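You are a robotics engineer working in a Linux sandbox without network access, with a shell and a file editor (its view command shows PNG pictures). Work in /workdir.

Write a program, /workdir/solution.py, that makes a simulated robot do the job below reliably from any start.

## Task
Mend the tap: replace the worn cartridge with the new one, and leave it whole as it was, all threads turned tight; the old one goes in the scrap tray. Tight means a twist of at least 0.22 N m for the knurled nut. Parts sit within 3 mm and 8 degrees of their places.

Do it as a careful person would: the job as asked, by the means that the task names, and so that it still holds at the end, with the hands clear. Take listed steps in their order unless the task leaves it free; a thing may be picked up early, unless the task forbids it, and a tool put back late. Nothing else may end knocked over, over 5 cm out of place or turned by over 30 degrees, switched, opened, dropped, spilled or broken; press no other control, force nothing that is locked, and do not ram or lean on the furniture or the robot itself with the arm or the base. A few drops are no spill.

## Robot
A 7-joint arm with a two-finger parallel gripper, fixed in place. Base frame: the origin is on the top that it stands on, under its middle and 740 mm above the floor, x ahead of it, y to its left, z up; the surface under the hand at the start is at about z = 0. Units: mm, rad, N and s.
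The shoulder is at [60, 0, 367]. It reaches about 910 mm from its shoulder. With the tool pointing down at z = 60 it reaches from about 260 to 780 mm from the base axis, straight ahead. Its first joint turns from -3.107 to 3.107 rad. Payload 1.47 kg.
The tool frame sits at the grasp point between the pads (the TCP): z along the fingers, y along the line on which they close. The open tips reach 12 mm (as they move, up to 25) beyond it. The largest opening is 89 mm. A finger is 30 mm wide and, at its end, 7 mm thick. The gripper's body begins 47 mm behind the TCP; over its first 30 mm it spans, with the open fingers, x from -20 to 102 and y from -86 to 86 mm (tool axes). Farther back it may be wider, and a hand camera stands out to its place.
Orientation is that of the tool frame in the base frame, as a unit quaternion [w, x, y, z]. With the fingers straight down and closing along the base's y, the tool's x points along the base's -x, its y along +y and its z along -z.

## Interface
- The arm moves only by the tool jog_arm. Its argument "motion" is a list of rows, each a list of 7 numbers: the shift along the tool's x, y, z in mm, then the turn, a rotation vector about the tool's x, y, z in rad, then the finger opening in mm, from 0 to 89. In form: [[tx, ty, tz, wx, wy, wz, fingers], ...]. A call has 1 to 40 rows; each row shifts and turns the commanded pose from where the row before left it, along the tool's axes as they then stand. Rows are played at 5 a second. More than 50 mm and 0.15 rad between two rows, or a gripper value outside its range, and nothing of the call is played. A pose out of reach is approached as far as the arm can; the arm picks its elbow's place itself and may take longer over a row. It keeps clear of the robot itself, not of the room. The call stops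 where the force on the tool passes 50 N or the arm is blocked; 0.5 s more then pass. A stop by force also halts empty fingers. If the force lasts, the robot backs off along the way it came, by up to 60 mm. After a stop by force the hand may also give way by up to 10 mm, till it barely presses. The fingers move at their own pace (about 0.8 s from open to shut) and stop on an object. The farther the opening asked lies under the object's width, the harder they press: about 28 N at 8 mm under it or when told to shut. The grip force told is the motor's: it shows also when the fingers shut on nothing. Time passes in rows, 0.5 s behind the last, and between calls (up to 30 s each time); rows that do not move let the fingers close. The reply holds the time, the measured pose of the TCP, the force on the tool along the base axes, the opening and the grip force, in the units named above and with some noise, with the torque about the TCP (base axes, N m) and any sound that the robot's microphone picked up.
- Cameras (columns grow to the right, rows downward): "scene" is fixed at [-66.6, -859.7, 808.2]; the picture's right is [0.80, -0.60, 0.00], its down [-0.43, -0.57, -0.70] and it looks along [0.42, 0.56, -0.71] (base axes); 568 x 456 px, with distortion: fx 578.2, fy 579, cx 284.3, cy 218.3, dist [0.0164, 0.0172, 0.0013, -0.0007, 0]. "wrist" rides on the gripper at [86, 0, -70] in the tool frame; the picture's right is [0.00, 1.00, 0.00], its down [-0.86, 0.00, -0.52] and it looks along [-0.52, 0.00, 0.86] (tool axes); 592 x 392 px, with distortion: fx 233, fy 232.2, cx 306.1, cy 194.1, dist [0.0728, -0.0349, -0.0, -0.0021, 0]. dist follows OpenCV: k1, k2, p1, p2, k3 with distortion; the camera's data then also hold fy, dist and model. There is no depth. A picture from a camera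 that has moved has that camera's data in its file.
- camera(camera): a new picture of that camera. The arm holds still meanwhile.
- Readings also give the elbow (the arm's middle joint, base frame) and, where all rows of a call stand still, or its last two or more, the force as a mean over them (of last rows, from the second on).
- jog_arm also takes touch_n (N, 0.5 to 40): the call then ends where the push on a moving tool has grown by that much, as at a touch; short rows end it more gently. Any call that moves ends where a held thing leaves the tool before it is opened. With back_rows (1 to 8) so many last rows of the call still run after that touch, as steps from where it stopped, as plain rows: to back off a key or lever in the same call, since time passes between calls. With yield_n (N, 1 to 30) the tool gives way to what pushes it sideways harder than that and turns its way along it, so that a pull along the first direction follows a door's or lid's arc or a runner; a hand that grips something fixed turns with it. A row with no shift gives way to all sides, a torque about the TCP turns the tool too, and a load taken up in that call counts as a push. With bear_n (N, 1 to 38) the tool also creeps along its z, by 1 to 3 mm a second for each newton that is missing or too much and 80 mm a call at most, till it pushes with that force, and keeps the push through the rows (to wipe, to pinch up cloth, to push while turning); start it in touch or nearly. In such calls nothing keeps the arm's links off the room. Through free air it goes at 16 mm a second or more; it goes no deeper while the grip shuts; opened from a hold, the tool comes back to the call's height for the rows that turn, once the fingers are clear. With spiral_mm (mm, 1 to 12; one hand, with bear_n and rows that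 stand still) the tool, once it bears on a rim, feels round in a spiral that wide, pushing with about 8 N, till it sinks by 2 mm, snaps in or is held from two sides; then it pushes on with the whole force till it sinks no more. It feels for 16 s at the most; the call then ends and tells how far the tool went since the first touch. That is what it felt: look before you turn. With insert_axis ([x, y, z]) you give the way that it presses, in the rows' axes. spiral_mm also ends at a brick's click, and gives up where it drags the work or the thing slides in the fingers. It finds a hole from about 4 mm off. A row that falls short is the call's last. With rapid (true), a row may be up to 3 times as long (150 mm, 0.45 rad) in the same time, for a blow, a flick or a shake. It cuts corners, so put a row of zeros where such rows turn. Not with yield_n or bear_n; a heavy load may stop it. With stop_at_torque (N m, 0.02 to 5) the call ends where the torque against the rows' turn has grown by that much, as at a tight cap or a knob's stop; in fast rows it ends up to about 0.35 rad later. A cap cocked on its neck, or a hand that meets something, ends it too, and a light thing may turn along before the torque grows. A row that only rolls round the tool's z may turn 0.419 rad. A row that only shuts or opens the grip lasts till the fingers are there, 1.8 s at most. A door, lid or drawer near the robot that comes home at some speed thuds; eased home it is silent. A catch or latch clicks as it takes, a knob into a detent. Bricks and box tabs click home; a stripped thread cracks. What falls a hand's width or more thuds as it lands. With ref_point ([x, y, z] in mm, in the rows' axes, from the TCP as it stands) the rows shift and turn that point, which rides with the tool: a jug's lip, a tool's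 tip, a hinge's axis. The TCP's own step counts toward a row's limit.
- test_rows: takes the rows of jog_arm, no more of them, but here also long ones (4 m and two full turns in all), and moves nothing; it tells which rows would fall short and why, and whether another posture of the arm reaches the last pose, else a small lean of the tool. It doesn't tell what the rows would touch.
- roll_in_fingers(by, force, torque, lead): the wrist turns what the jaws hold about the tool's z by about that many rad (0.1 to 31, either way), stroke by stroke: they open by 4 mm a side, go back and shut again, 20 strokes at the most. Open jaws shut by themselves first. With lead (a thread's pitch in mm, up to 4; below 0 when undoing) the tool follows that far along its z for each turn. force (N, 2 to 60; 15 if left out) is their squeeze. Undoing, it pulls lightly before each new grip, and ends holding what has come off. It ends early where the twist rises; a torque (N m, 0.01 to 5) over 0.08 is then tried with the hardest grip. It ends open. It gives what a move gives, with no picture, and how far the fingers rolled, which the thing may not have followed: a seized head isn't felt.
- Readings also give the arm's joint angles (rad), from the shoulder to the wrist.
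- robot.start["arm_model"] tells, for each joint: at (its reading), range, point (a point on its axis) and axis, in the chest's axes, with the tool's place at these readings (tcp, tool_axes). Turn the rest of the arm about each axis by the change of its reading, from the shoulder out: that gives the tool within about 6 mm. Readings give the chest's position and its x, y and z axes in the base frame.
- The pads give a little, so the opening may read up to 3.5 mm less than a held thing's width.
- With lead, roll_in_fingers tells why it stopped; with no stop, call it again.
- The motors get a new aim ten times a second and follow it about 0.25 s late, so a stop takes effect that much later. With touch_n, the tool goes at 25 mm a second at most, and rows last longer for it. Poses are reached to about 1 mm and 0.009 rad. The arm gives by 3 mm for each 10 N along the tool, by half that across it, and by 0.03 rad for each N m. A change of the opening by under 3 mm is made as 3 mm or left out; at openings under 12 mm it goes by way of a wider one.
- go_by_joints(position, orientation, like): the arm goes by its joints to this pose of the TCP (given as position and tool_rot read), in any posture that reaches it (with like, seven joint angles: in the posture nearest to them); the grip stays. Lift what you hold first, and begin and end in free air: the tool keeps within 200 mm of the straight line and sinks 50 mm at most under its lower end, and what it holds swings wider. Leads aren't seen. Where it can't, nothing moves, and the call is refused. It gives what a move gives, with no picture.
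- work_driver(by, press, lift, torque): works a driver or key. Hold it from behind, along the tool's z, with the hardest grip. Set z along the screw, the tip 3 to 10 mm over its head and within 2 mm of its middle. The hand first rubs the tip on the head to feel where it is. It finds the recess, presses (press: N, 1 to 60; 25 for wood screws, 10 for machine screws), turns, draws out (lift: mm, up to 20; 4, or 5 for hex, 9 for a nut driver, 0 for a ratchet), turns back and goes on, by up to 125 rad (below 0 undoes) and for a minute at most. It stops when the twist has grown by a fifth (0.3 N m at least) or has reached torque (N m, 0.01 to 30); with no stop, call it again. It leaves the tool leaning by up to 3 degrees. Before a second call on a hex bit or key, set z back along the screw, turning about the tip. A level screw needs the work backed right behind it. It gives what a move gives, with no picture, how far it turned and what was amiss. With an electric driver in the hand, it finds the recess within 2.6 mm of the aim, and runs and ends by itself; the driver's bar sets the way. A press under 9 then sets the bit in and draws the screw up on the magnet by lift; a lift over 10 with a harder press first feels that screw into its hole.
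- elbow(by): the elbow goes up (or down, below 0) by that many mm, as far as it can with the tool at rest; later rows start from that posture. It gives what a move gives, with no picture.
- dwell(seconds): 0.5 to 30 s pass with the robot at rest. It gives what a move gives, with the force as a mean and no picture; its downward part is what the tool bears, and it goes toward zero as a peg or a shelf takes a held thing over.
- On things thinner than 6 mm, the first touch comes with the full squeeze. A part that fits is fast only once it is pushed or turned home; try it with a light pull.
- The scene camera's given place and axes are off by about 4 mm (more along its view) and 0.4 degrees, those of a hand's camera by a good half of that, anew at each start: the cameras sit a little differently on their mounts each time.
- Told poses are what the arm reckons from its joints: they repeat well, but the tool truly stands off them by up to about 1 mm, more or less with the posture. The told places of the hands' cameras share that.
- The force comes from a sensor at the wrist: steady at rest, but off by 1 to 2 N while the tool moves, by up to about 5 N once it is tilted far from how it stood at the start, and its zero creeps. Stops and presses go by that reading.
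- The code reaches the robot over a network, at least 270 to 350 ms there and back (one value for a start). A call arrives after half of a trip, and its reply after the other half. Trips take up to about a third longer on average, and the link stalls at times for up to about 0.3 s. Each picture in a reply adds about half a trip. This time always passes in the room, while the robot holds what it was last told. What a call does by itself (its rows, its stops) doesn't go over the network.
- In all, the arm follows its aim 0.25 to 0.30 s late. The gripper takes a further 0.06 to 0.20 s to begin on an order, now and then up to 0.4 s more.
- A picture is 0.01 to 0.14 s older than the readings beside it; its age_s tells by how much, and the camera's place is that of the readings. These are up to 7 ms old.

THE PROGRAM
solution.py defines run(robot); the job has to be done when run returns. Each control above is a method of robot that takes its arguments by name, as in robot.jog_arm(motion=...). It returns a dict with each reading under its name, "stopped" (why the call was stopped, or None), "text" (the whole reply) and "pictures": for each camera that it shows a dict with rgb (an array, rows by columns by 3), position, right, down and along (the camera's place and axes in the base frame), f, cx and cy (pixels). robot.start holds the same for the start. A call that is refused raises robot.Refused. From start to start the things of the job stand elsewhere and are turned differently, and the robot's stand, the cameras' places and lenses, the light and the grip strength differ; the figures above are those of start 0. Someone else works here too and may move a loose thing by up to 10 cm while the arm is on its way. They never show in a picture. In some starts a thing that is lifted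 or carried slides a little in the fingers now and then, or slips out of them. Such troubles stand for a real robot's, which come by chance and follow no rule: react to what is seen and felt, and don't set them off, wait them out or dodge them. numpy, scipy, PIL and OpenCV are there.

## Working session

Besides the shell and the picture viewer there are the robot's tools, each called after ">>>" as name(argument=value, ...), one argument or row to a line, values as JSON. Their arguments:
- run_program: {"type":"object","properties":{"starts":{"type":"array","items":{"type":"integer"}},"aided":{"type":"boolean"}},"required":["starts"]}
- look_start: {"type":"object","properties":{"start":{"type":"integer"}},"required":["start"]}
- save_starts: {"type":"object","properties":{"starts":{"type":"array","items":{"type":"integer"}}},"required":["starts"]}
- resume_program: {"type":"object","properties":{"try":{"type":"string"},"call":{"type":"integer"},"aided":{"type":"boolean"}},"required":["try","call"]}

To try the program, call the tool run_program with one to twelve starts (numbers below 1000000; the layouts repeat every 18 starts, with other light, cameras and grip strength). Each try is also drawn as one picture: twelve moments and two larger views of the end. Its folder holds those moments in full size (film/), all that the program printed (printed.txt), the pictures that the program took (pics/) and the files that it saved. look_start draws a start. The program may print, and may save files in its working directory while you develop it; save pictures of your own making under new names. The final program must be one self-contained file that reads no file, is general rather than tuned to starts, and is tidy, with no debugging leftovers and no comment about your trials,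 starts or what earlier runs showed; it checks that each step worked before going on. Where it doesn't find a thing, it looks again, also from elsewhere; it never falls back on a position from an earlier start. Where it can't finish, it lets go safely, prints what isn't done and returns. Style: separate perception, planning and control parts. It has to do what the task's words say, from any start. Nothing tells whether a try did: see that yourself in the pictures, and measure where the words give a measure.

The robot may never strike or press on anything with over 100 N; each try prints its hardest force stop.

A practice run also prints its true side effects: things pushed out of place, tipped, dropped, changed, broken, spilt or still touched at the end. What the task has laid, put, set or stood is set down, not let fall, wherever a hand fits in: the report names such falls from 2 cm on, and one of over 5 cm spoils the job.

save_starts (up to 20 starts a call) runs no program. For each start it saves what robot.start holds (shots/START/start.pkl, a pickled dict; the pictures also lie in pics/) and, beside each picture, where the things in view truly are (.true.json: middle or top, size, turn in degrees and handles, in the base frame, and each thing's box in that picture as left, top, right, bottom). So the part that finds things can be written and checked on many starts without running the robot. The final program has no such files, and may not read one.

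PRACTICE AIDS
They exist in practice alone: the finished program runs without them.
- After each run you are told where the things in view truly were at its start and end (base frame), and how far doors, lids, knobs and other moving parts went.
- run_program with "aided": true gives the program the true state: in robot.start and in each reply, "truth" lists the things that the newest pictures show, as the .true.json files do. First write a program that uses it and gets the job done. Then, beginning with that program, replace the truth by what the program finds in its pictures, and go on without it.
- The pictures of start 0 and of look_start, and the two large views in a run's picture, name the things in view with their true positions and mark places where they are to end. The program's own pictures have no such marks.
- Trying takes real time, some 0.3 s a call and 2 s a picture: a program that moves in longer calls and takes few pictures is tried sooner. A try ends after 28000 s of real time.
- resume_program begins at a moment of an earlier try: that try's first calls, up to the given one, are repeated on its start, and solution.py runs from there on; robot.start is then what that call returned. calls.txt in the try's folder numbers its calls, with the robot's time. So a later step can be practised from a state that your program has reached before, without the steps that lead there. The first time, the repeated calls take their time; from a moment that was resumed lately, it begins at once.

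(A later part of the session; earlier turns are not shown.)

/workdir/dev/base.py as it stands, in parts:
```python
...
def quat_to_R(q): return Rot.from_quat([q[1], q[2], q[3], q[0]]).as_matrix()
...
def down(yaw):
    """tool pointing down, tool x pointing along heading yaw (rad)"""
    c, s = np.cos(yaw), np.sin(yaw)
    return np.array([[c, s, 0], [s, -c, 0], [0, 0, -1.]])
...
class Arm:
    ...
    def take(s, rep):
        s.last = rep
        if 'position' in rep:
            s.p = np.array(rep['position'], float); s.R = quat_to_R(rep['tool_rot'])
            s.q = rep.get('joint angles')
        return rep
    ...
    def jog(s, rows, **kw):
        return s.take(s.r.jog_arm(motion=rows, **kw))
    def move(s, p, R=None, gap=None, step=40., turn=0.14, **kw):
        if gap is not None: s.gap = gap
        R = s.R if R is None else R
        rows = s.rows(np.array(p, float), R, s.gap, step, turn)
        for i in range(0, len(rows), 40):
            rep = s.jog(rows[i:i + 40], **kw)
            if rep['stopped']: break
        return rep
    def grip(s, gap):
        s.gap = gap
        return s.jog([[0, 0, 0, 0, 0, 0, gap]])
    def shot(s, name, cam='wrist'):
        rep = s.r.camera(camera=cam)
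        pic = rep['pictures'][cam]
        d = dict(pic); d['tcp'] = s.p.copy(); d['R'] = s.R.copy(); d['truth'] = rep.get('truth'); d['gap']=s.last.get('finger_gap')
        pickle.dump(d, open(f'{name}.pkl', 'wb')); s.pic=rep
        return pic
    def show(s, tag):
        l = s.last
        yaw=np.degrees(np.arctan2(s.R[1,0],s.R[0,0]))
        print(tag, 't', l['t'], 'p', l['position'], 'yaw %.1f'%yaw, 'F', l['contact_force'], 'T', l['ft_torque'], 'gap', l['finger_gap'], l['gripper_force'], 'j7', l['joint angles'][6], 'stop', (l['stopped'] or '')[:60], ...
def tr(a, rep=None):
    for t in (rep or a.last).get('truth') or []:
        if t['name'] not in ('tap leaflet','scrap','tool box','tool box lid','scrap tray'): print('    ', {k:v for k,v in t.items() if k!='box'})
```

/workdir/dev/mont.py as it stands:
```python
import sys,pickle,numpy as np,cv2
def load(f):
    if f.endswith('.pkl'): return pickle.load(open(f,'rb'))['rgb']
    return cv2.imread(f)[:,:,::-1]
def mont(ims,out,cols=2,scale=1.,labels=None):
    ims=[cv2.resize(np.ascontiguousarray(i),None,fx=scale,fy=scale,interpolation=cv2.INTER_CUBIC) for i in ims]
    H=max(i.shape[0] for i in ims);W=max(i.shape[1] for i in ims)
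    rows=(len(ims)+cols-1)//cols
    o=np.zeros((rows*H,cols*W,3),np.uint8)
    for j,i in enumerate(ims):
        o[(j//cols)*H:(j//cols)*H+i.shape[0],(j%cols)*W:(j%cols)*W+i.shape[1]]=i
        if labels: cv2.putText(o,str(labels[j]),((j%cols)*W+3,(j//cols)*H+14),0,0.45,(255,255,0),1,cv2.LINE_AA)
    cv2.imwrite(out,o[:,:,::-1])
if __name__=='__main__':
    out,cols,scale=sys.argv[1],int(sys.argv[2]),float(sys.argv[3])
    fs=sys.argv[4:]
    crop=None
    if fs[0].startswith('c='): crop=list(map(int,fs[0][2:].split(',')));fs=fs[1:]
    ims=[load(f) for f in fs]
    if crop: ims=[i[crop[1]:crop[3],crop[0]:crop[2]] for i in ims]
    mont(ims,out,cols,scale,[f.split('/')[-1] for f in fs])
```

View /tmp/a.png

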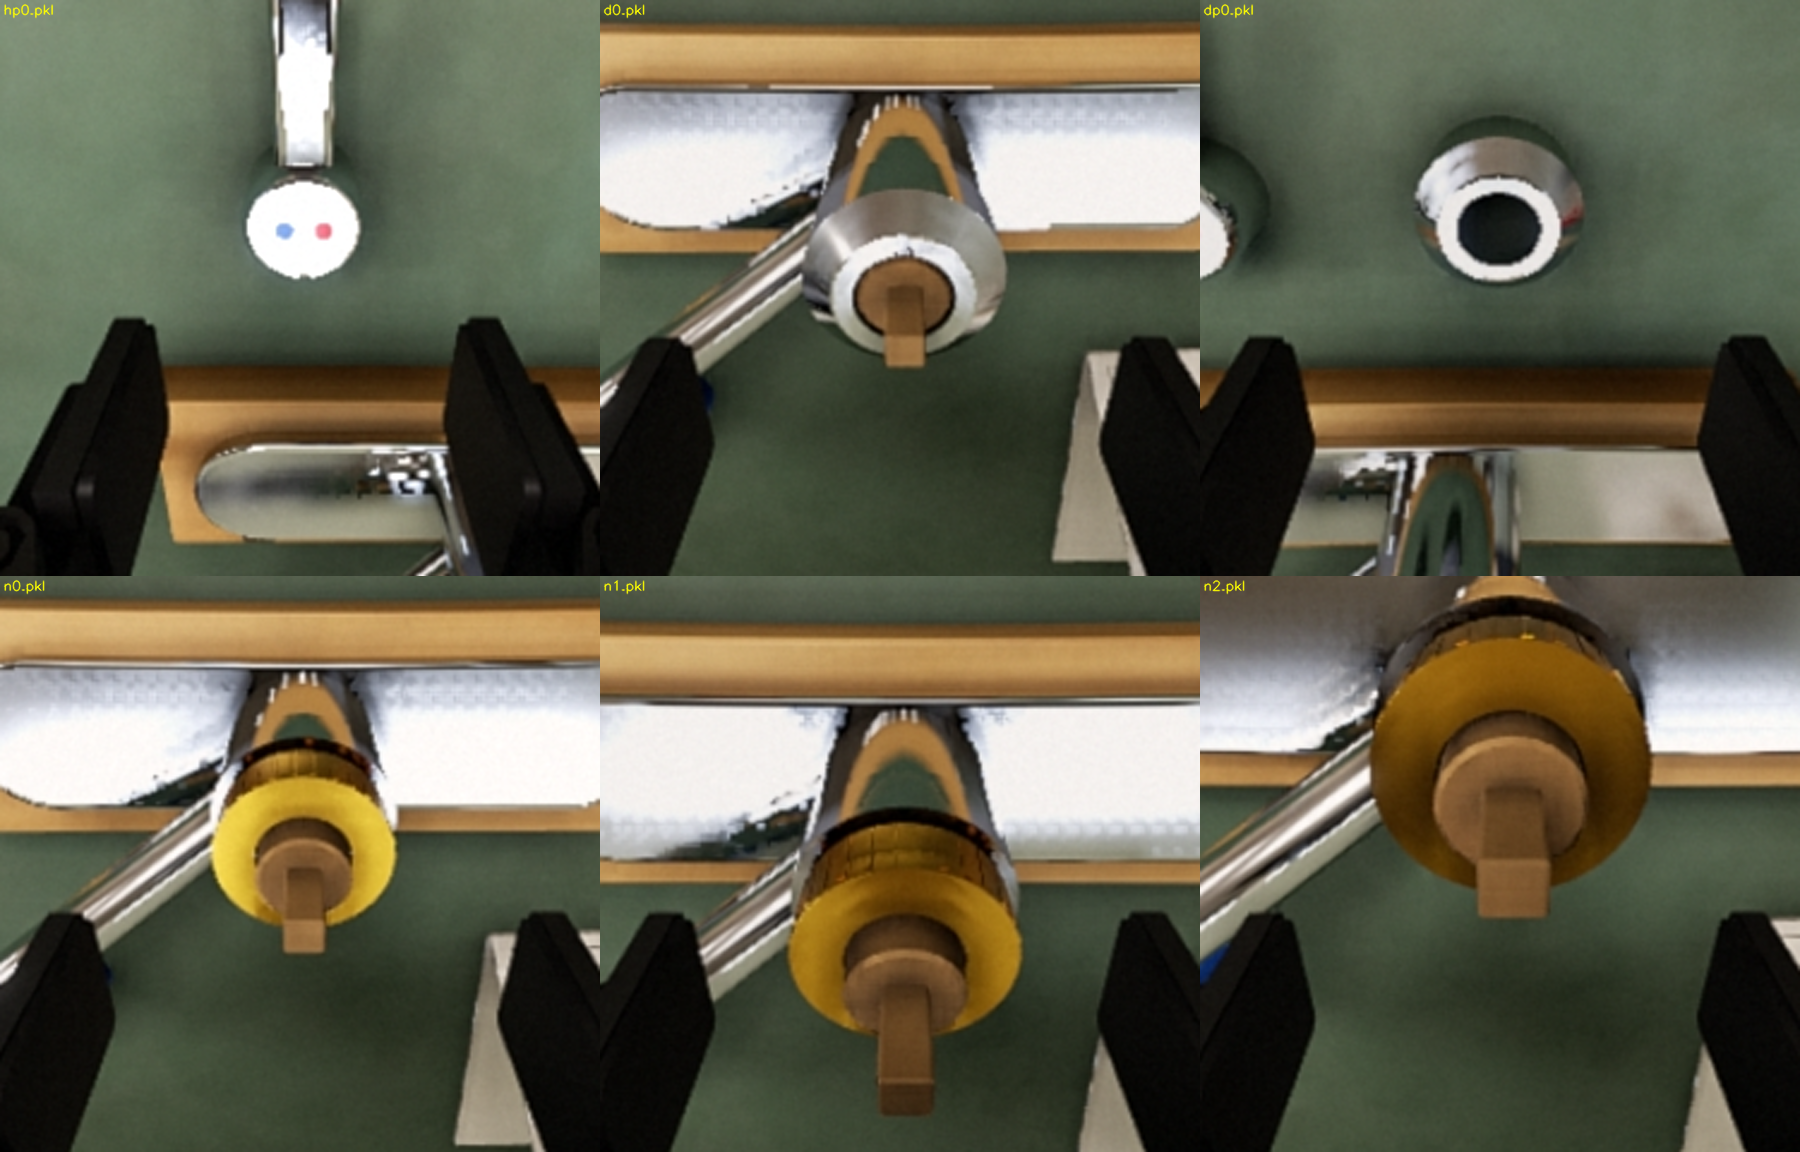

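```bash
cd /workdir && cat > dev/e4.py <<'EOF'
def run(robot):
    a = Arm(robot); a.gap=70
    c = np.array([325.,-500,0]); D=down(np.pi)
    a.move([c[0],c[1],118],D); a.move([c[0],c[1],118],D); a.show('at nut')
    a.grip(38); a.show('grip')
    for k in range(4):
        a.jog([[0,0,0,0,0,-0.05,38]]*2); a.show('turn')
    a.shot('n0'); tr(a,a.pic)
    for k in range(4):
        a.take(robot.roll_in_fingers(by=-6.28,force=30,torque=1.0,lead=-2.)); a.show('roll'); print(a.last['text'].split('chest axes')[1]); print([k for k in a.last])
        a.shot(f'n{k+1}'); tr(a,a.pic)
        if a.last['gripper_force']>5: break
EOF
cat dev/base.py dev/e4.py > solution.py
```

```text
(no output)
```

>>> resume_program(
  try="004_start0",
  call=116,
  aided=true,
)

```text
start 0: the program ran to its end; ended at 287 s after 14 calls; force stops 0; side effects: fx nut is still touched; picture: runs/005_start0/film.png
truly, at the start (base frame, mm): new cartridge middle [476.0, -621.0, 33.0], turned 119.0 degrees; dome cover middle [325.0, -500.0, 104.0], turned -90.0 degrees; tap handle middle [298.0, -500.0, 138.0], turned -90.0 degrees; scrap top [282.0, -183.0, 4.0], turned -122.0 degrees; scrap tray middle [282.0, -183.0, 13.0], turned -122.0 degrees; tap leaflet middle [532.0, -188.0, 133.0], turned -88.0 degrees
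truly, at the end (base frame, mm): new cartridge middle [476.0, -621.0, 33.0], turned 119.0 degrees; knurled nut middle [325.0, -500.0, 109.0], turned -66.0 degrees; dome cover middle [200.0, -482.0, 14.0], turned -90.0 degrees; tap handle middle [173.0, -580.0, 16.0], turned -90.0 degrees; worn cartridge middle [323.0, -500.0, 105.0], turned -90.0 degrees; scrap top [282.0, -183.0, 4.0], turned -122.0 degrees; scrap tray middle [282.0, -183.0, 13.0], turned -122.0 degrees; tap leaflet middle [532.0, -188.0, 133.0], turned -88.0 degrees
.0, -500.0, 105.0], 'size': [33.0, 36.0, 66.0], 'yaw': -90.0, 'tilt': 0, 'foot_top_z': [72.0, 138.0]}
roll t 251.8 p [325.1, -500.1, 121.1] yaw 23.2 F [-0.2, 0.2, -0.5] T [-0.02, -0.02, -0.01] gap 68.4 0.0 j7 -1.33 stop  
: [[1.0, 0.0, 0.0], [0.0, 1.0, 0.0], [0.0, 0.0, 1.0]]
fingers rolled: -6.283
strokes: 4
['stopped', 'text', 't', 'position', 'tool_rot', 'contact_force', 'mean force', 'ft_torque', 'finger_gap', 'gripper_force', 'joint angles', 'elbow', 'chest position', 'chest axes', 'fingers rolled', 'strokes', 'truth', 'pictures']
     {'name': 'new cartridge', 'centre': [476.0, -621.0, 33.0], 'size': [33.0, 36.0, 66.0], 'yaw': 119.0, 'tilt': 0, 'foot_top_z': [0.0, 66.0]}
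     {'name': 'knurled nut', 'centre': [325.0, -500.0, 103.0], 'size': [46.0, 46.0, 16.0], 'yaw': -67.0, 'tilt': 0, 'foot_top_z': [95.0, 111.0]}
     {'name': 'dome cover', 'centre': [200.0, -482.0, 14.0], 'size': [53.0, 53.0, 28.0], 'yaw': -90.0, 'tilt': 0, 'foot_top_z': [0.0, 28.0]}
     {'name': 'tap handle', 'centre': [173.0, -580.0, 16.0], 'size': [40.0, 95.0, 32.0], 'yaw': -90.0, 'tilt': 0, 'foot_top_z': [0.0, 32.0]}
     {'name': 'worn cartridge', 'centre': [323.0, -500.0, 105.0], 'size': [33.0, 36.0, 66.0], 'yaw': -90.0, 'tilt': 0, 'foot_top_z': [72.0, 138.0]}
roll t 286.4 p [324.4, -499.3, 127.5] yaw 23.5 F [0.0, 0.1, -0.5] T [0.0, -0.01, -0.01] gap 46.0 27.1 j7 -1.4 stop it has come off its thread and is still held 
: [[1.0, 0.0, 0.0], [0.0, 1.0, 0.0], [0.0, 0.0, 1.0]]
fingers rolled: -6.283
strokes: 4
stopped: it has come off its thread and is still held
['stopped', 'text', 't', 'position', 'tool_rot', 'contact_force', 'ft_torque', 'finger_gap', 'gripper_force', 'joint angles', 'elbow', 'chest position', 'chest axes', 'fingers rolled', 'strokes', 'truth', 'pictures']
     {'name': 'new cartridge', 'centre': [476.0, -621.0, 33.0], 'size': [33.0, 36.0, 66.0], 'yaw': 119.0, 'tilt': 0, 'foot_top_z': [0.0, 66.0]}
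     {'name': 'knurled nut', 'centre': [325.0, -500.0, 109.0], 'size': [46.0, 46.0, 16.0], 'yaw': -66.0, 'tilt': 1, 'foot_top_z': [101.0, 118.0]}
     {'name': 'dome cover', 'centre': [200.0, -482.0, 14.0], 'size': [53.0, 53.0, 28.0], 'yaw': -90.0, 'tilt': 0, 'foot_top_z': [0.0, 28.0]}
     {'name': 'tap handle', 'centre': [173.0, -580.0, 16.0], 'size': [40.0, 95.0, 32.0], 'yaw': -90.0, 'tilt': 0, 'foot_top_z': [0.0, 32.0]}
     {'name': 'worn cartridge', 'centre': [323.0, -500.0, 105.0], 'size': [33.0, 36.0, 66.0], 'yaw': -90.0, 'tilt': 0, 'foot_top_z': [72.0, 138.0]}
```

```bash
cd /workdir && R=runs/005_start0; grep -v -e "new cartridge" -e "dome cover" -e "tap handle" $R/printed.txt | cut -c1-400; cat $R/calls.txt | tail -20
```

```text
at nut t 182.1 p [324.6, -499.8, 117.8] yaw -180.0 F [0.2, -0.2, -0.5] T [0.04, 0.03, -0.01] gap 69.9 0.0 j7 2.028 stop  
grip t 184.2 p [324.6, -500.3, 117.9] yaw -180.0 F [-0.1, 0.1, 0.6] T [0.06, 0.1, 0.0] gap 46.0 27.9 j7 2.028 stop  
turn t 185.5 p [324.6, -500.3, 117.9] yaw -174.5 F [-0.4, 1.2, 1.6] T [0.19, 0.16, 0.05] gap 46.0 28.0 j7 1.962 stop  
turn t 186.8 p [324.6, -500.3, 117.9] yaw -168.6 F [0.8, -1.8, 0.0] T [0.4, 0.18, 0.02] gap 46.0 27.9 j7 1.868 stop  
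turn t 188.1 p [324.6, -500.3, 117.9] yaw -162.8 F [1.0, -1.7, -0.1] T [0.29, 0.15, -0.04] gap 46.0 27.6 j7 1.775 stop  
turn t 189.4 p [325.1, -500.2, 118.0] yaw -157.3 F [-1.3, 1.6, 1.3] T [-0.17, -0.07, -0.02] gap 46.0 27.3 j7 1.689 stop  
     {'name': 'knurled nut', 'centre': [325.0, -500.0, 100.0], 'size': [46.0, 46.0, 16.0], 'yaw': -67.0, 'tilt': 0, 'foot_top_z': [92.0, 108.0]}
     {'name': 'worn cartridge', 'centre': [323.0, -500.0, 105.0], 'size': [33.0, 36.0, 66.0], 'yaw': -90.0, 'tilt': 0, 'foot_top_z': [72.0, 138.0]}
roll t 215.4 p [324.8, -500.5, 119.1] yaw 22.5 F [0.1, -0.1, -0.1] T [0.03, 0.01, -0.01] gap 69.5 0.0 j7 -1.223 stop  
: [[1.0, 0.0, 0.0], [0.0, 1.0, 0.0], [0.0, 0.0, 1.0]]
fingers rolled: -6.283
strokes: 3
['stopped', 'text', 't', 'position', 'tool_rot', 'contact_force', 'mean force', 'ft_torque', 'finger_gap', 'gripper_force', 'joint angles', 'elbow', 'chest position', 'chest axes', 'fingers rolled', 'strokes', 'truth', 'pictures']
     {'name': 'knurled nut', 'centre': [325.0, -500.0, 102.0], 'size': [46.0, 46.0, 16.0], 'yaw': -68.0, 'tilt': 0, 'foot_top_z': [94.0, 110.0]}
     {'name': 'worn cartridge', 'centre': [323.0, -500.0, 105.0], 'size': [33.0, 36.0, 66.0], 'yaw': -90.0, 'tilt': 0, 'foot_top_z': [72.0, 138.0]}
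roll t 251.8 p [325.1, -500.1, 121.1] yaw 23.2 F [-0.2, 0.2, -0.5] T [-0.02, -0.02, -0.01] gap 68.4 0.0 j7 -1.33 stop  
: [[1.0, 0.0, 0.0], [0.0, 1.0, 0.0], [0.0, 0.0, 1.0]]
fingers rolled: -6.283
strokes: 4
['stopped', 'text', 't', 'position', 'tool_rot', 'contact_force', 'mean force', 'ft_torque', 'finger_gap', 'gripper_force', 'joint angles', 'elbow', 'chest position', 'chest axes', 'fingers rolled', 'strokes', 'truth', 'pictures']
     {'name': 'knurled nut', 'centre': [325.0, -500.0, 103.0], 'size': [46.0, 46.0, 16.0], 'yaw': -67.0, 'tilt': 0, 'foot_top_z': [95.0, 111.0]}
     {'name': 'worn cartridge', 'centre': [323.0, -500.0, 105.0], 'size': [33.0, 36.0, 66.0], 'yaw': -90.0, 'tilt': 0, 'foot_top_z': [72.0, 138.0]}
roll t 286.4 p [324.4, -499.3, 127.5] yaw 23.5 F [0.0, 0.1, -0.5] T [0.0, -0.01, -0.01] gap 46.0 27.1 j7 -1.4 stop it has come off its thread and is still held 
: [[1.0, 0.0, 0.0], [0.0, 1.0, 0.0], [0.0, 0.0, 1.0]]
fingers rolled: -6.283
strokes: 4
stopped: it has come off its thread and is still held
['stopped', 'text', 't', 'position', 'tool_rot', 'contact_force', 'ft_torque', 'finger_gap', 'gripper_force', 'joint angles', 'elbow', 'chest position', 'chest axes', 'fingers rolled', 'strokes', 'truth', 'pictures']
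     {'name': 'knurled nut', 'centre': [325.0, -500.0, 109.0], 'size': [46.0, 46.0, 16.0], 'yaw': -66.0, 'tilt': 1, 'foot_top_z': [101.0, 118.0]}
     {'name': 'worn cartridge', 'centre': [323.0, -500.0, 105.0], 'size': [33.0, 36.0, 66.0], 'yaw': -90.0, 'tilt': 0, 'foot_top_z': [72.0, 138.0]}
111 174.5 s camera
112 175.9 s jog_arm
113 176.3 s camera
114 177.8 s jog_arm
115 178.2 s camera
116 179.7 s jog_arm
117 181.0 s jog_arm
118 182.1 s jog_arm
119 184.2 s jog_arm
120 185.5 s jog_arm
121 186.8 s jog_arm
122 188.1 s jog_arm
123 189.4 s jog_arm
124 189.8 s camera
125 215.4 s roll_in_fingers
126 215.8 s camera
127 251.8 s roll_in_fingers
128 252.2 s camera
129 286.4 s roll_in_fingers
130 286.8 s camera
```

```bash
cd /workdir && cat > dev/e5.py <<'EOF'
def run(robot):
    a = Arm(robot); a.gap=38
    c = np.array([325.,-500,0]); D=down(np.pi)
    a.move([c[0],c[1],190]); a.show('up'); a.shot('nh')
    a.jog([[0,0,0,0,0,0.4,38]]*8); a.show('turned')
    a.move([200,-400,190],D); a.move([200,-400,40],D)
    a.jog([[0,0,1.5,0,0,0,38]]*30,touch_n=3); a.show('nut down')
    a.grip(70); a.move([200,-400,90],D); a.shot('np0'); tr(a,a.pic)
    a.move([200,-400,190],D,gap=89); a.move([c[0],c[1],190],D); a.move([c[0],c[1],150],D); a.shot('c0')
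    a.move([c[0]+30,c[1],125],D); a.shot('c1');
    a.move([c[0],c[1],125],D); a.shot('c2');
    a.move([c[0],c[1],135],D,gap=50); a.grip(14); a.show('grip'); a.shot('c3')
    for k in range(5):
        a.jog([[0,0,-1,0,0,0,14]]*4,touch_n=15); a.show('pull')
        if a.last['stopped']: return
    a.move([c[0],c[1],200],D); a.show('up'); a.shot('c4'); tr(a,a.pic)
    a.move([282,-183,200],D); a.move([282,-183,80],D)
    a.jog([[0,0,1.5,0,0,0,14]]*30,touch_n=3); a.show('cart down')
    a.grip(60); a.move([282,-183,120],D); a.shot('c5'); tr(a,a.pic)
    a.move([282,-183,200],D,gap=89); a.move([c[0],c[1],200],D); a.move([c[0],c[1],125],D); a.shot('s0')
    a.move([c[0]+40,c[1],110],D); a.shot('s1')
    a.move([c[0]+80,c[1],115],D); a.shot('s2')
    a.move([c[0],c[1],115],D); a.move([c[0],c[1],110],down(np.pi*1.5)); a.shot('s3')
    a.move([c[0],c[1],200],D)
EOF
cat dev/base.py dev/e5.py > solution.py
```

```text
(no output)
```

>>> resume_program(
  try="005_start0",
  call=129,
  aided=true,
)

```text
start 0: the program ran to its end; ended at 355 s after 45 calls; force stops 0; side effects: none; picture: runs/006_start0/film.png
truly, at the start (base frame, mm): new cartridge middle [476.0, -621.0, 33.0], turned 119.0 degrees; dome cover middle [325.0, -500.0, 104.0], turned -90.0 degrees; tap handle middle [298.0, -500.0, 138.0], turned -90.0 degrees; scrap top [282.0, -183.0, 4.0], turned -122.0 degrees; scrap tray middle [282.0, -183.0, 13.0], turned -122.0 degrees; tap leaflet middle [532.0, -188.0, 133.0], turned -88.0 degrees
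truly, at the end (base frame, mm): new cartridge middle [476.0, -621.0, 33.0], turned 119.0 degrees; knurled nut middle [199.0, -400.0, 8.0], turned 90.0 degrees; dome cover middle [200.0, -482.0, 14.0], turned -90.0 degrees; tap handle middle [173.0, -580.0, 16.0], turned -90.0 degrees; worn cartridge middle [281.0, -183.0, 37.0], turned -90.0 degrees; scrap top [282.0, -183.0, 4.0], turned -122.0 degrees; scrap tray middle [282.0, -183.0, 13.0], turned -122.0 degrees; tap leaflet middle [532.0, -188.0, 133.0], turned -88.0 degrees
 66.0], 'yaw': -90.0, 'tilt': 0, 'foot_top_z': [72.0, 138.0]}
grip t 315.4 p [325.2, -500.3, 135.1] yaw 179.9 F [0.1, -0.2, -0.3] T [0.0, 0.0, 0.0] gap 23.9 25.9 j7 1.78 stop  
pull t 317.6 p [325.4, -500.4, 138.8] yaw 179.9 F [0.1, 0.0, -0.8] T [0.01, 0.02, -0.02] gap 23.9 25.3 j7 1.784 stop  
pull t 319.4 p [325.5, -500.0, 142.8] yaw 179.9 F [0.1, 0.0, -0.7] T [0.02, 0.03, -0.01] gap 23.9 25.5 j7 1.785 stop  
pull t 321.1 p [325.6, -500.7, 146.9] yaw 179.9 F [-0.5, 0.4, -0.7] T [0.06, 0.03, -0.01] gap 23.9 26.1 j7 1.791 stop  
pull t 322.8 p [325.6, -500.6, 150.7] yaw 179.9 F [0.3, 0.2, -1.0] T [-0.01, 0.05, -0.01] gap 23.9 25.0 j7 1.792 stop  
pull t 324.5 p [325.5, -500.3, 154.9] yaw 179.9 F [0.1, 0.1, -0.8] T [0.0, 0.03, -0.01] gap 23.9 25.2 j7 1.794 stop  
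up t 325.8 p [324.7, -499.2, 199.8] yaw 180.0 F [0.2, -0.2, -0.8] T [0.04, 0.03, -0.01] gap 23.9 25.8 j7 1.834 stop  
     {'name': 'new cartridge', 'centre': [476.0, -621.0, 33.0], 'size': [33.0, 36.0, 66.0], 'yaw': 119.0, 'tilt': 0, 'foot_top_z': [0.0, 66.0]}
     {'name': 'knurled nut', 'centre': [199.0, -400.0, 8.0], 'size': [46.0, 46.0, 16.0], 'yaw': 90.0, 'tilt': 0, 'foot_top_z': [0.0, 16.0]}
     {'name': 'dome cover', 'centre': [200.0, -482.0, 14.0], 'size': [53.0, 53.0, 28.0], 'yaw': -90.0, 'tilt': 0, 'foot_top_z': [0.0, 28.0]}
     {'name': 'tap handle', 'centre': [173.0, -580.0, 16.0], 'size': [40.0, 95.0, 32.0], 'yaw': -90.0, 'tilt': 0, 'foot_top_z': [0.0, 32.0]}
     {'name': 'worn cartridge', 'centre': [323.0, -500.0, 170.0], 'size': [33.0, 36.0, 66.0], 'yaw': -90.0, 'tilt': 0, 'foot_top_z': [137.0, 203.0]}
cart down t 333.7 p [282.4, -183.5, 66.8] yaw 180.0 F [0.1, -0.2, 0.7] T [0.03, 0.03, -0.01] gap 23.9 25.3 j7 2.136 stop stopped in row 11: the force on the tool changed by as much  
     {'name': 'new cartridge', 'centre': [476.0, -621.0, 33.0], 'size': [33.0, 36.0, 66.0], 'yaw': 119.0, 'tilt': 0, 'foot_top_z': [0.0, 66.0]}
     {'name': 'knurled nut', 'centre': [199.0, -400.0, 8.0], 'size': [46.0, 46.0, 16.0], 'yaw': 90.0, 'tilt': 0, 'foot_top_z': [0.0, 16.0]}
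     {'name': 'dome cover', 'centre': [200.0, -482.0, 14.0], 'size': [53.0, 53.0, 28.0], 'yaw': -90.0, 'tilt': 0, 'foot_top_z': [0.0, 28.0]}
     {'name': 'tap handle', 'centre': [173.0, -580.0, 16.0], 'size': [40.0, 95.0, 32.0], 'yaw': -90.0, 'tilt': 0, 'foot_top_z': [0.0, 32.0]}
     {'name': 'worn cartridge', 'centre': [281.0, -183.0, 37.0], 'size': [33.0, 36.0, 66.0], 'yaw': -90.0, 'tilt': 0, 'foot_top_z': [4.0, 70.0]}
```

```bash
cd /workdir && R=runs/006_start0; grep -v -e "new cartridge" -e "dome cover" -e "tap handle" $R/printed.txt | cut -c1-200; cat $R/calls.txt | tail -1; python3 dev/mont.py /tmp/a.png 4 1.9 c=180,90,430,340 $R/nh.pkl $R/np0.pkl $R/c0.pkl $R/c1.pkl $R/c2.pkl $R/c3.pkl $R/c4.pkl $R/c5.pkl; python3 dev/mont.py /tmp/b.png 4 1.9 c=180,20,430,340 $R/s?.pkl
```

```text
up t 287.7 p [325.2, -499.7, 190.3] yaw 23.5 F [0.0, 0.1, -0.8] T [0.0, 0.0, -0.01] gap 46.0 28.0 j7 -1.417 stop  
turned t 290.8 p [325.6, -499.9, 190.1] yaw -159.8 F [-0.1, 0.2, -0.6] T [0.0, -0.01, 0.0] gap 46.0 27.9 j7 1.55 stop  
nut down t 297.8 p [199.9, -400.5, 26.9] yaw -179.9 F [0.4, -0.1, 0.0] T [0.01, 0.03, -0.01] gap 46.0 27.6 j7 1.44 stop stopped in row 11: the force on the tool changed by as much  
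     {'name': 'knurled nut', 'centre': [199.0, -400.0, 8.0], 'size': [46.0, 46.0, 16.0], 'yaw': 90.0, 'tilt': 0, 'foot_top_z': [0.0, 16.0]}
     {'name': 'worn cartridge', 'centre': [323.0, -500.0, 105.0], 'size': [33.0, 36.0, 66.0], 'yaw': -90.0, 'tilt': 0, 'foot_top_z': [72.0, 138.0]}
grip t 315.4 p [325.2, -500.3, 135.1] yaw 179.9 F [0.1, -0.2, -0.3] T [0.0, 0.0, 0.0] gap 23.9 25.9 j7 1.78 stop  
pull t 317.6 p [325.4, -500.4, 138.8] yaw 179.9 F [0.1, 0.0, -0.8] T [0.01, 0.02, -0.02] gap 23.9 25.3 j7 1.784 stop  
pull t 319.4 p [325.5, -500.0, 142.8] yaw 179.9 F [0.1, 0.0, -0.7] T [0.02, 0.03, -0.01] gap 23.9 25.5 j7 1.785 stop  
pull t 321.1 p [325.6, -500.7, 146.9] yaw 179.9 F [-0.5, 0.4, -0.7] T [0.06, 0.03, -0.01] gap 23.9 26.1 j7 1.791 stop  
pull t 322.8 p [325.6, -500.6, 150.7] yaw 179.9 F [0.3, 0.2, -1.0] T [-0.01, 0.05, -0.01] gap 23.9 25.0 j7 1.792 stop  
pull t 324.5 p [325.5, -500.3, 154.9] yaw 179.9 F [0.1, 0.1, -0.8] T [0.0, 0.03, -0.01] gap 23.9 25.2 j7 1.794 stop  
up t 325.8 p [324.7, -499.2, 199.8] yaw 180.0 F [0.2, -0.2, -0.8] T [0.04, 0.03, -0.01] gap 23.9 25.8 j7 1.834 stop  
     {'name': 'knurled nut', 'centre': [199.0, -400.0, 8.0], 'size': [46.0, 46.0, 16.0], 'yaw': 90.0, 'tilt': 0, 'foot_top_z': [0.0, 16.0]}
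     {'name': 'worn cartridge', 'centre': [323.0, -500.0, 170.0], 'size': [33.0, 36.0, 66.0], 'yaw': -90.0, 'tilt': 0, 'foot_top_z': [137.0, 203.0]}
cart down t 333.7 p [282.4, -183.5, 66.8] yaw 180.0 F [0.1, -0.2, 0.7] T [0.03, 0.03, -0.01] gap 23.9 25.3 j7 2.136 stop stopped in row 11: the force on the tool changed by as much  
     {'name': 'knurled nut', 'centre': [199.0, -400.0, 8.0], 'size': [46.0, 46.0, 16.0], 'yaw': 90.0, 'tilt': 0, 'foot_top_z': [0.0, 16.0]}
     {'name': 'worn cartridge', 'centre': [281.0, -183.0, 37.0], 'size': [33.0, 36.0, 66.0], 'yaw': -90.0, 'tilt': 0, 'foot_top_z': [4.0, 70.0]}
174 355.3 s jog_arm
```

View /tmp/a.png

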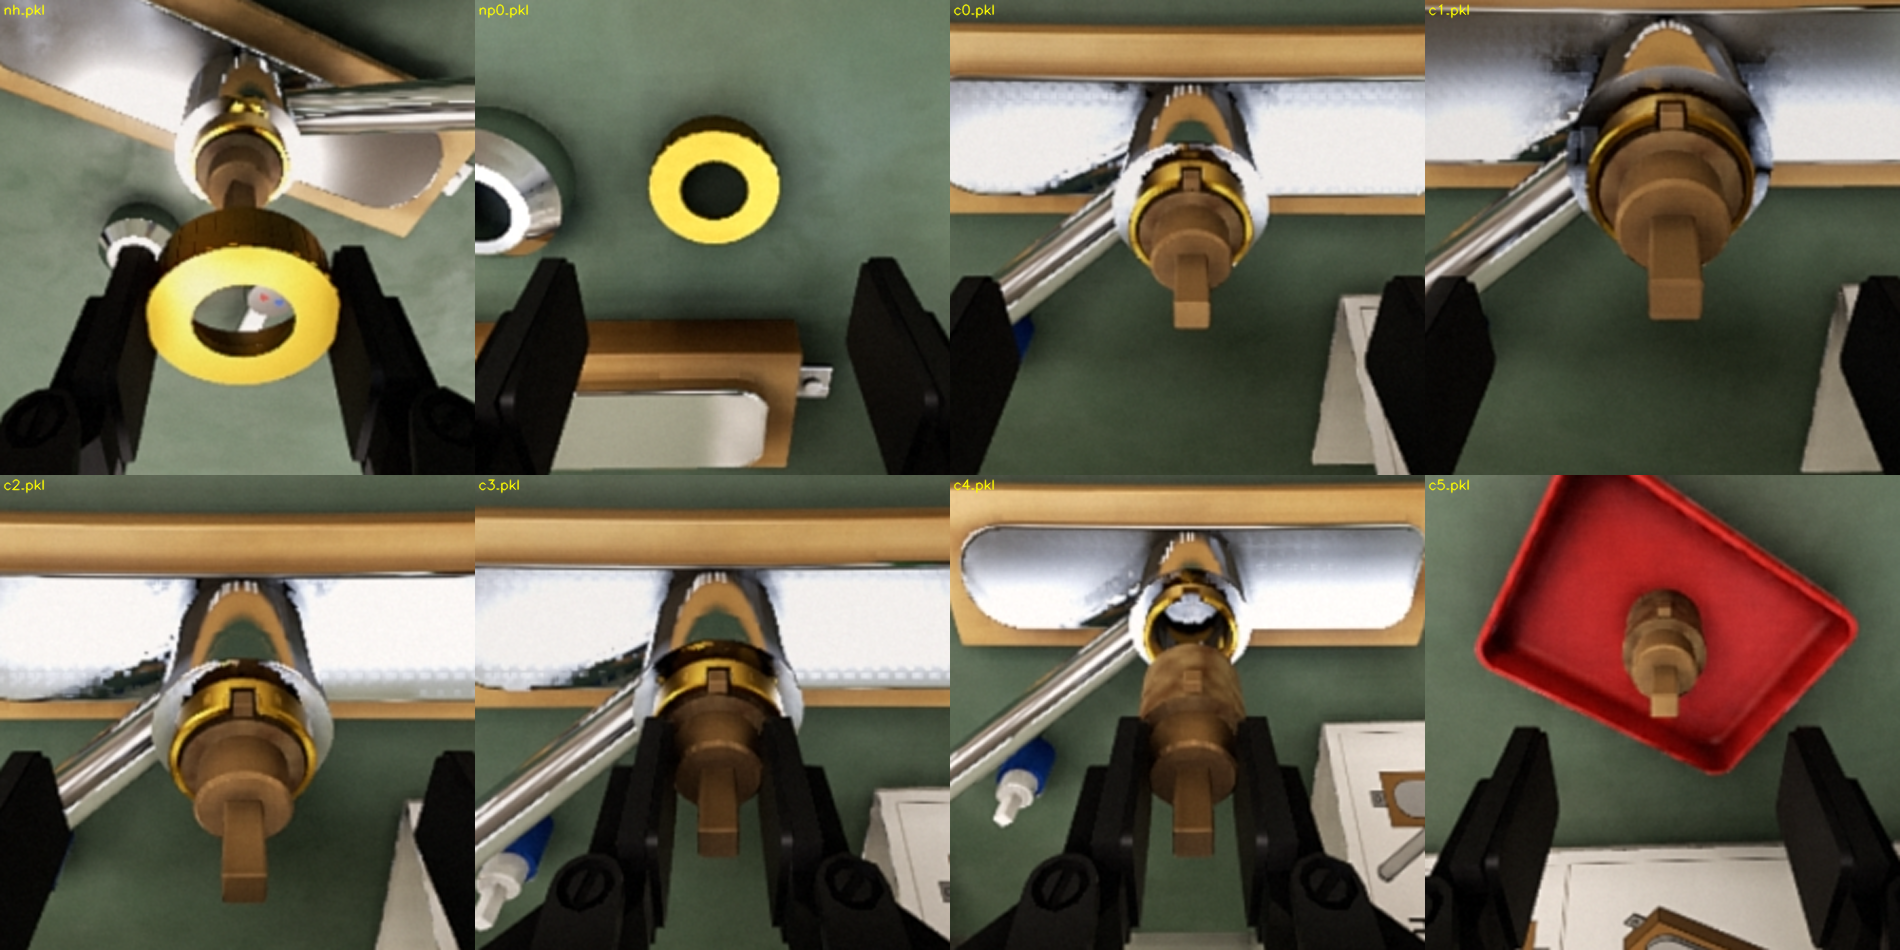

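View /tmp/b.png

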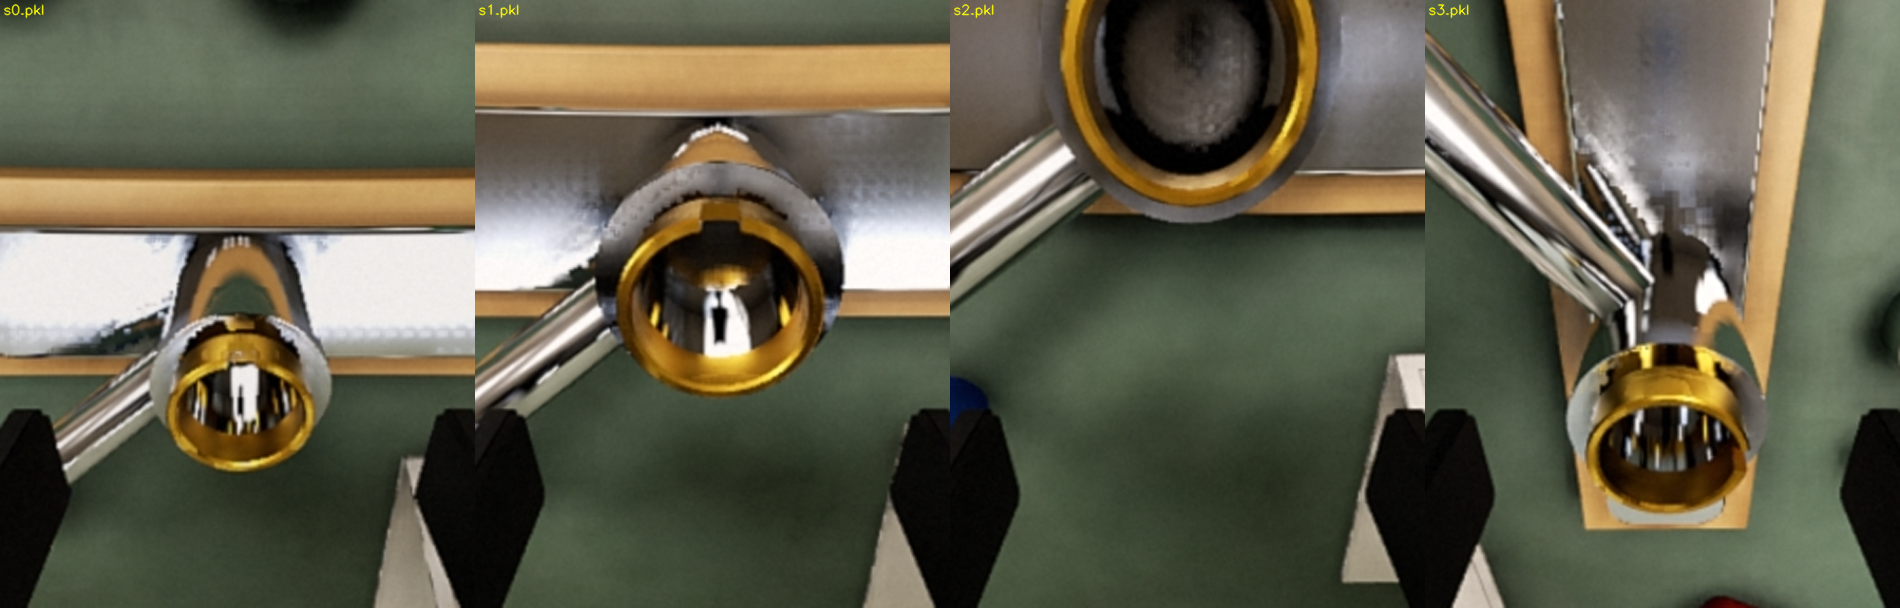

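```bash
cd /workdir && cat > /tmp/c.py <<'EOF'
import pickle,numpy as np,cv2,sys
sys.path.insert(0,'dev')
from base import *
from mont import mont
ims=[]
for s in range(18):
    d=pickle.load(open(f'shots/{s}/start.pkl','rb'));w=d['pictures']['wrist']
    R=quat_to_R(d['tool_rot'])
    g=w['rgb'].astype(float).max(2)
    # left finger tip
    m=(g<45).astype(np.uint8)
    def tip(x0,x1):
        sub=m[215:260,x0:x1]; ys=np.where(sub.sum(1)>=6)[0]
        if len(ys)==0: return None
        y=ys[0]; xs=np.where(sub[min(y+2,44)])[0]; return int(215+y),round(float(x0+xs.mean()),1)
    print(s,(R.T@(w['position']-d['position'])).round(1),(R.T@w['along']).round(4),(R.T@w['right']).round(4),w['dist'],w['fy'],tip(180,215),tip(398,433))
    ims.append(w['rgb'])
mont(ims,'/tmp/a.png',4,0.8,list(range(18)))
EOF
python3 /tmp/c.py
```

```text
0 [ 84.8  -0.1 -70.7] [-0.517  -0.0019  0.856 ] [-8.0e-04  1.0e+00  1.8e-03] [ 0.0728 -0.0349 -0.     -0.0021  0.    ] 232.2 (236, 193.0) (236, 421.5)
1 [ 84.7  -0.6 -70.5] [-0.5156 -0.0012  0.8568] [-9.e-04  1.e+00  8.e-04] [ 0.0728 -0.0349 -0.     -0.0021  0.    ] 232.2 (225, 184.5) (235, 417.5)
2 [ 85.3   0.9 -70.6] [-5.169e-01  4.000e-04  8.560e-01] [1.7e-03 1.0e+00 5.0e-04] [ 0.0728 -0.0349 -0.     -0.0021  0.    ] 232.2 (230, 203.0) (230, 412.5)
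3 [ 84.7   0.5 -70.6] [-5.167e-01  7.000e-04  8.563e-01] [-4.e-04  1.e+00 -1.e-03] [ 0.0728 -0.0349 -0.     -0.0021  0.    ] 232.2 (232, 195.0) (232, 412.0)
4 [ 84.8  -0.2 -70.8] [-0.5157 -0.0012  0.8568] [-1.6e-03  1.0e+00  5.0e-04] [ 0.0728 -0.0349 -0.     -0.0021  0.    ] 232.2 (233, 196.0) (233, 407.5)
5 [ 85.4   1.1 -70.5] [-5.177e-01 -5.000e-04  8.555e-01] [-1.e-04  1.e+00  5.e-04] [ 0.0728 -0.0349 -0.     -0.0021  0.    ] 232.2 (234, 201.5) (233, 417.5)
6 [ 86.9  -0.1 -70.8] [-5.182e-01 -5.000e-04  8.553e-01] [-9.e-04  1.e+00  1.e-04] [ 0.0728 -0.0349 -0.     -0.0021  0.    ] 232.2 (241, 194.0) (215, 415.0)
7 [ 86.5  -0.3 -70.3] [-5.177e-01  3.000e-04  8.556e-01] [-1.e-04  1.e+00 -5.e-04] [ 0.0728 -0.0349 -0.     -0.0021  0.    ] 232.2 (241, 188.0) (242, 422.5)
8 [ 85.6  -0.9 -70.6] [-0.5169 -0.0012  0.8561] [1.0e-04 1.0e+00 1.5e-03] [ 0.0728 -0.0349 -0.     -0.0021  0.    ] 232.2 (235, 188.5) (235, 417.5)
9 [ 85.3  -0.5 -70.6] [-0.5163  0.001   0.8564] [-1.0e-04  1.0e+00 -1.3e-03] [ 0.0728 -0.0349 -0.     -0.0021  0.    ] 232.2 (232, 196.5) (230, 407.0)
10 [ 84.7  -0.5 -70.6] [-5.166e-01 -7.000e-04  8.562e-01] [-8.e-04  1.e+00  4.e-04] [ 0.0728 -0.0349 -0.     -0.0021  0.    ] 232.2 (231, 192.0) (237, 410.0)
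11 [ 86.4  -0.2 -70.5] [-0.5178 -0.0011  0.8555] [-1.4e-03  1.0e+00  5.0e-04] [ 0.0728 -0.0349 -0.     -0.0021  0.    ] 232.2 (237, 196.5) (237, 416.0)
12 [ 86.3   0.3 -70.6] [-0.5175  0.0017  0.8556] [ 0.001   1.     -0.0014] [ 0.0728 -0.0349 -0.     -0.0021  0.    ] 232.2 (237, 188.5) (236, 415.0)
13 [ 86.3   1.  -70.6] [-5.172e-01 -5.000e-04  8.559e-01] [0.001  1.     0.0012] [ 0.0728 -0.0349 -0.     -0.0021  0.    ] 232.2 (215, 207.7) (232, 415.5)
14 [ 86.6   0.1 -70.7] [-5.156e-01 -1.000e-04  8.568e-01] [-5.e-04  1.e+00 -2.e-04] [ 0.0728 -0.0349 -0.     -0.0021  0.    ] 232.2 (215, 195.0) (236, 417.5)
15 [ 86.6  -0.2 -70.2] [-5.174e-01  1.000e-04  8.557e-01] [-9.e-04  1.e+00 -6.e-04] [ 0.0728 -0.0349 -0.     -0.0021  0.    ] 232.2 (228, 195.6) (235, 412.0)
16 [ 85.1   0.7 -70.6] [-0.5158 -0.0028  0.8568] [-0.0019  1.      0.0022] [ 0.0728 -0.0349 -0.     -0.0021  0.    ] 232.2 (215, 197.3) (236, 411.5)
17 [ 85.2  -0.8 -70.7] [-5.183e-01  8.000e-04  8.552e-01] [ 7.e-04  1.e+00 -6.e-04] [ 0.0728 -0.0349 -0.     -0.0021  0.    ] 232.2 (215, 197.0) (231, 412.5)
```

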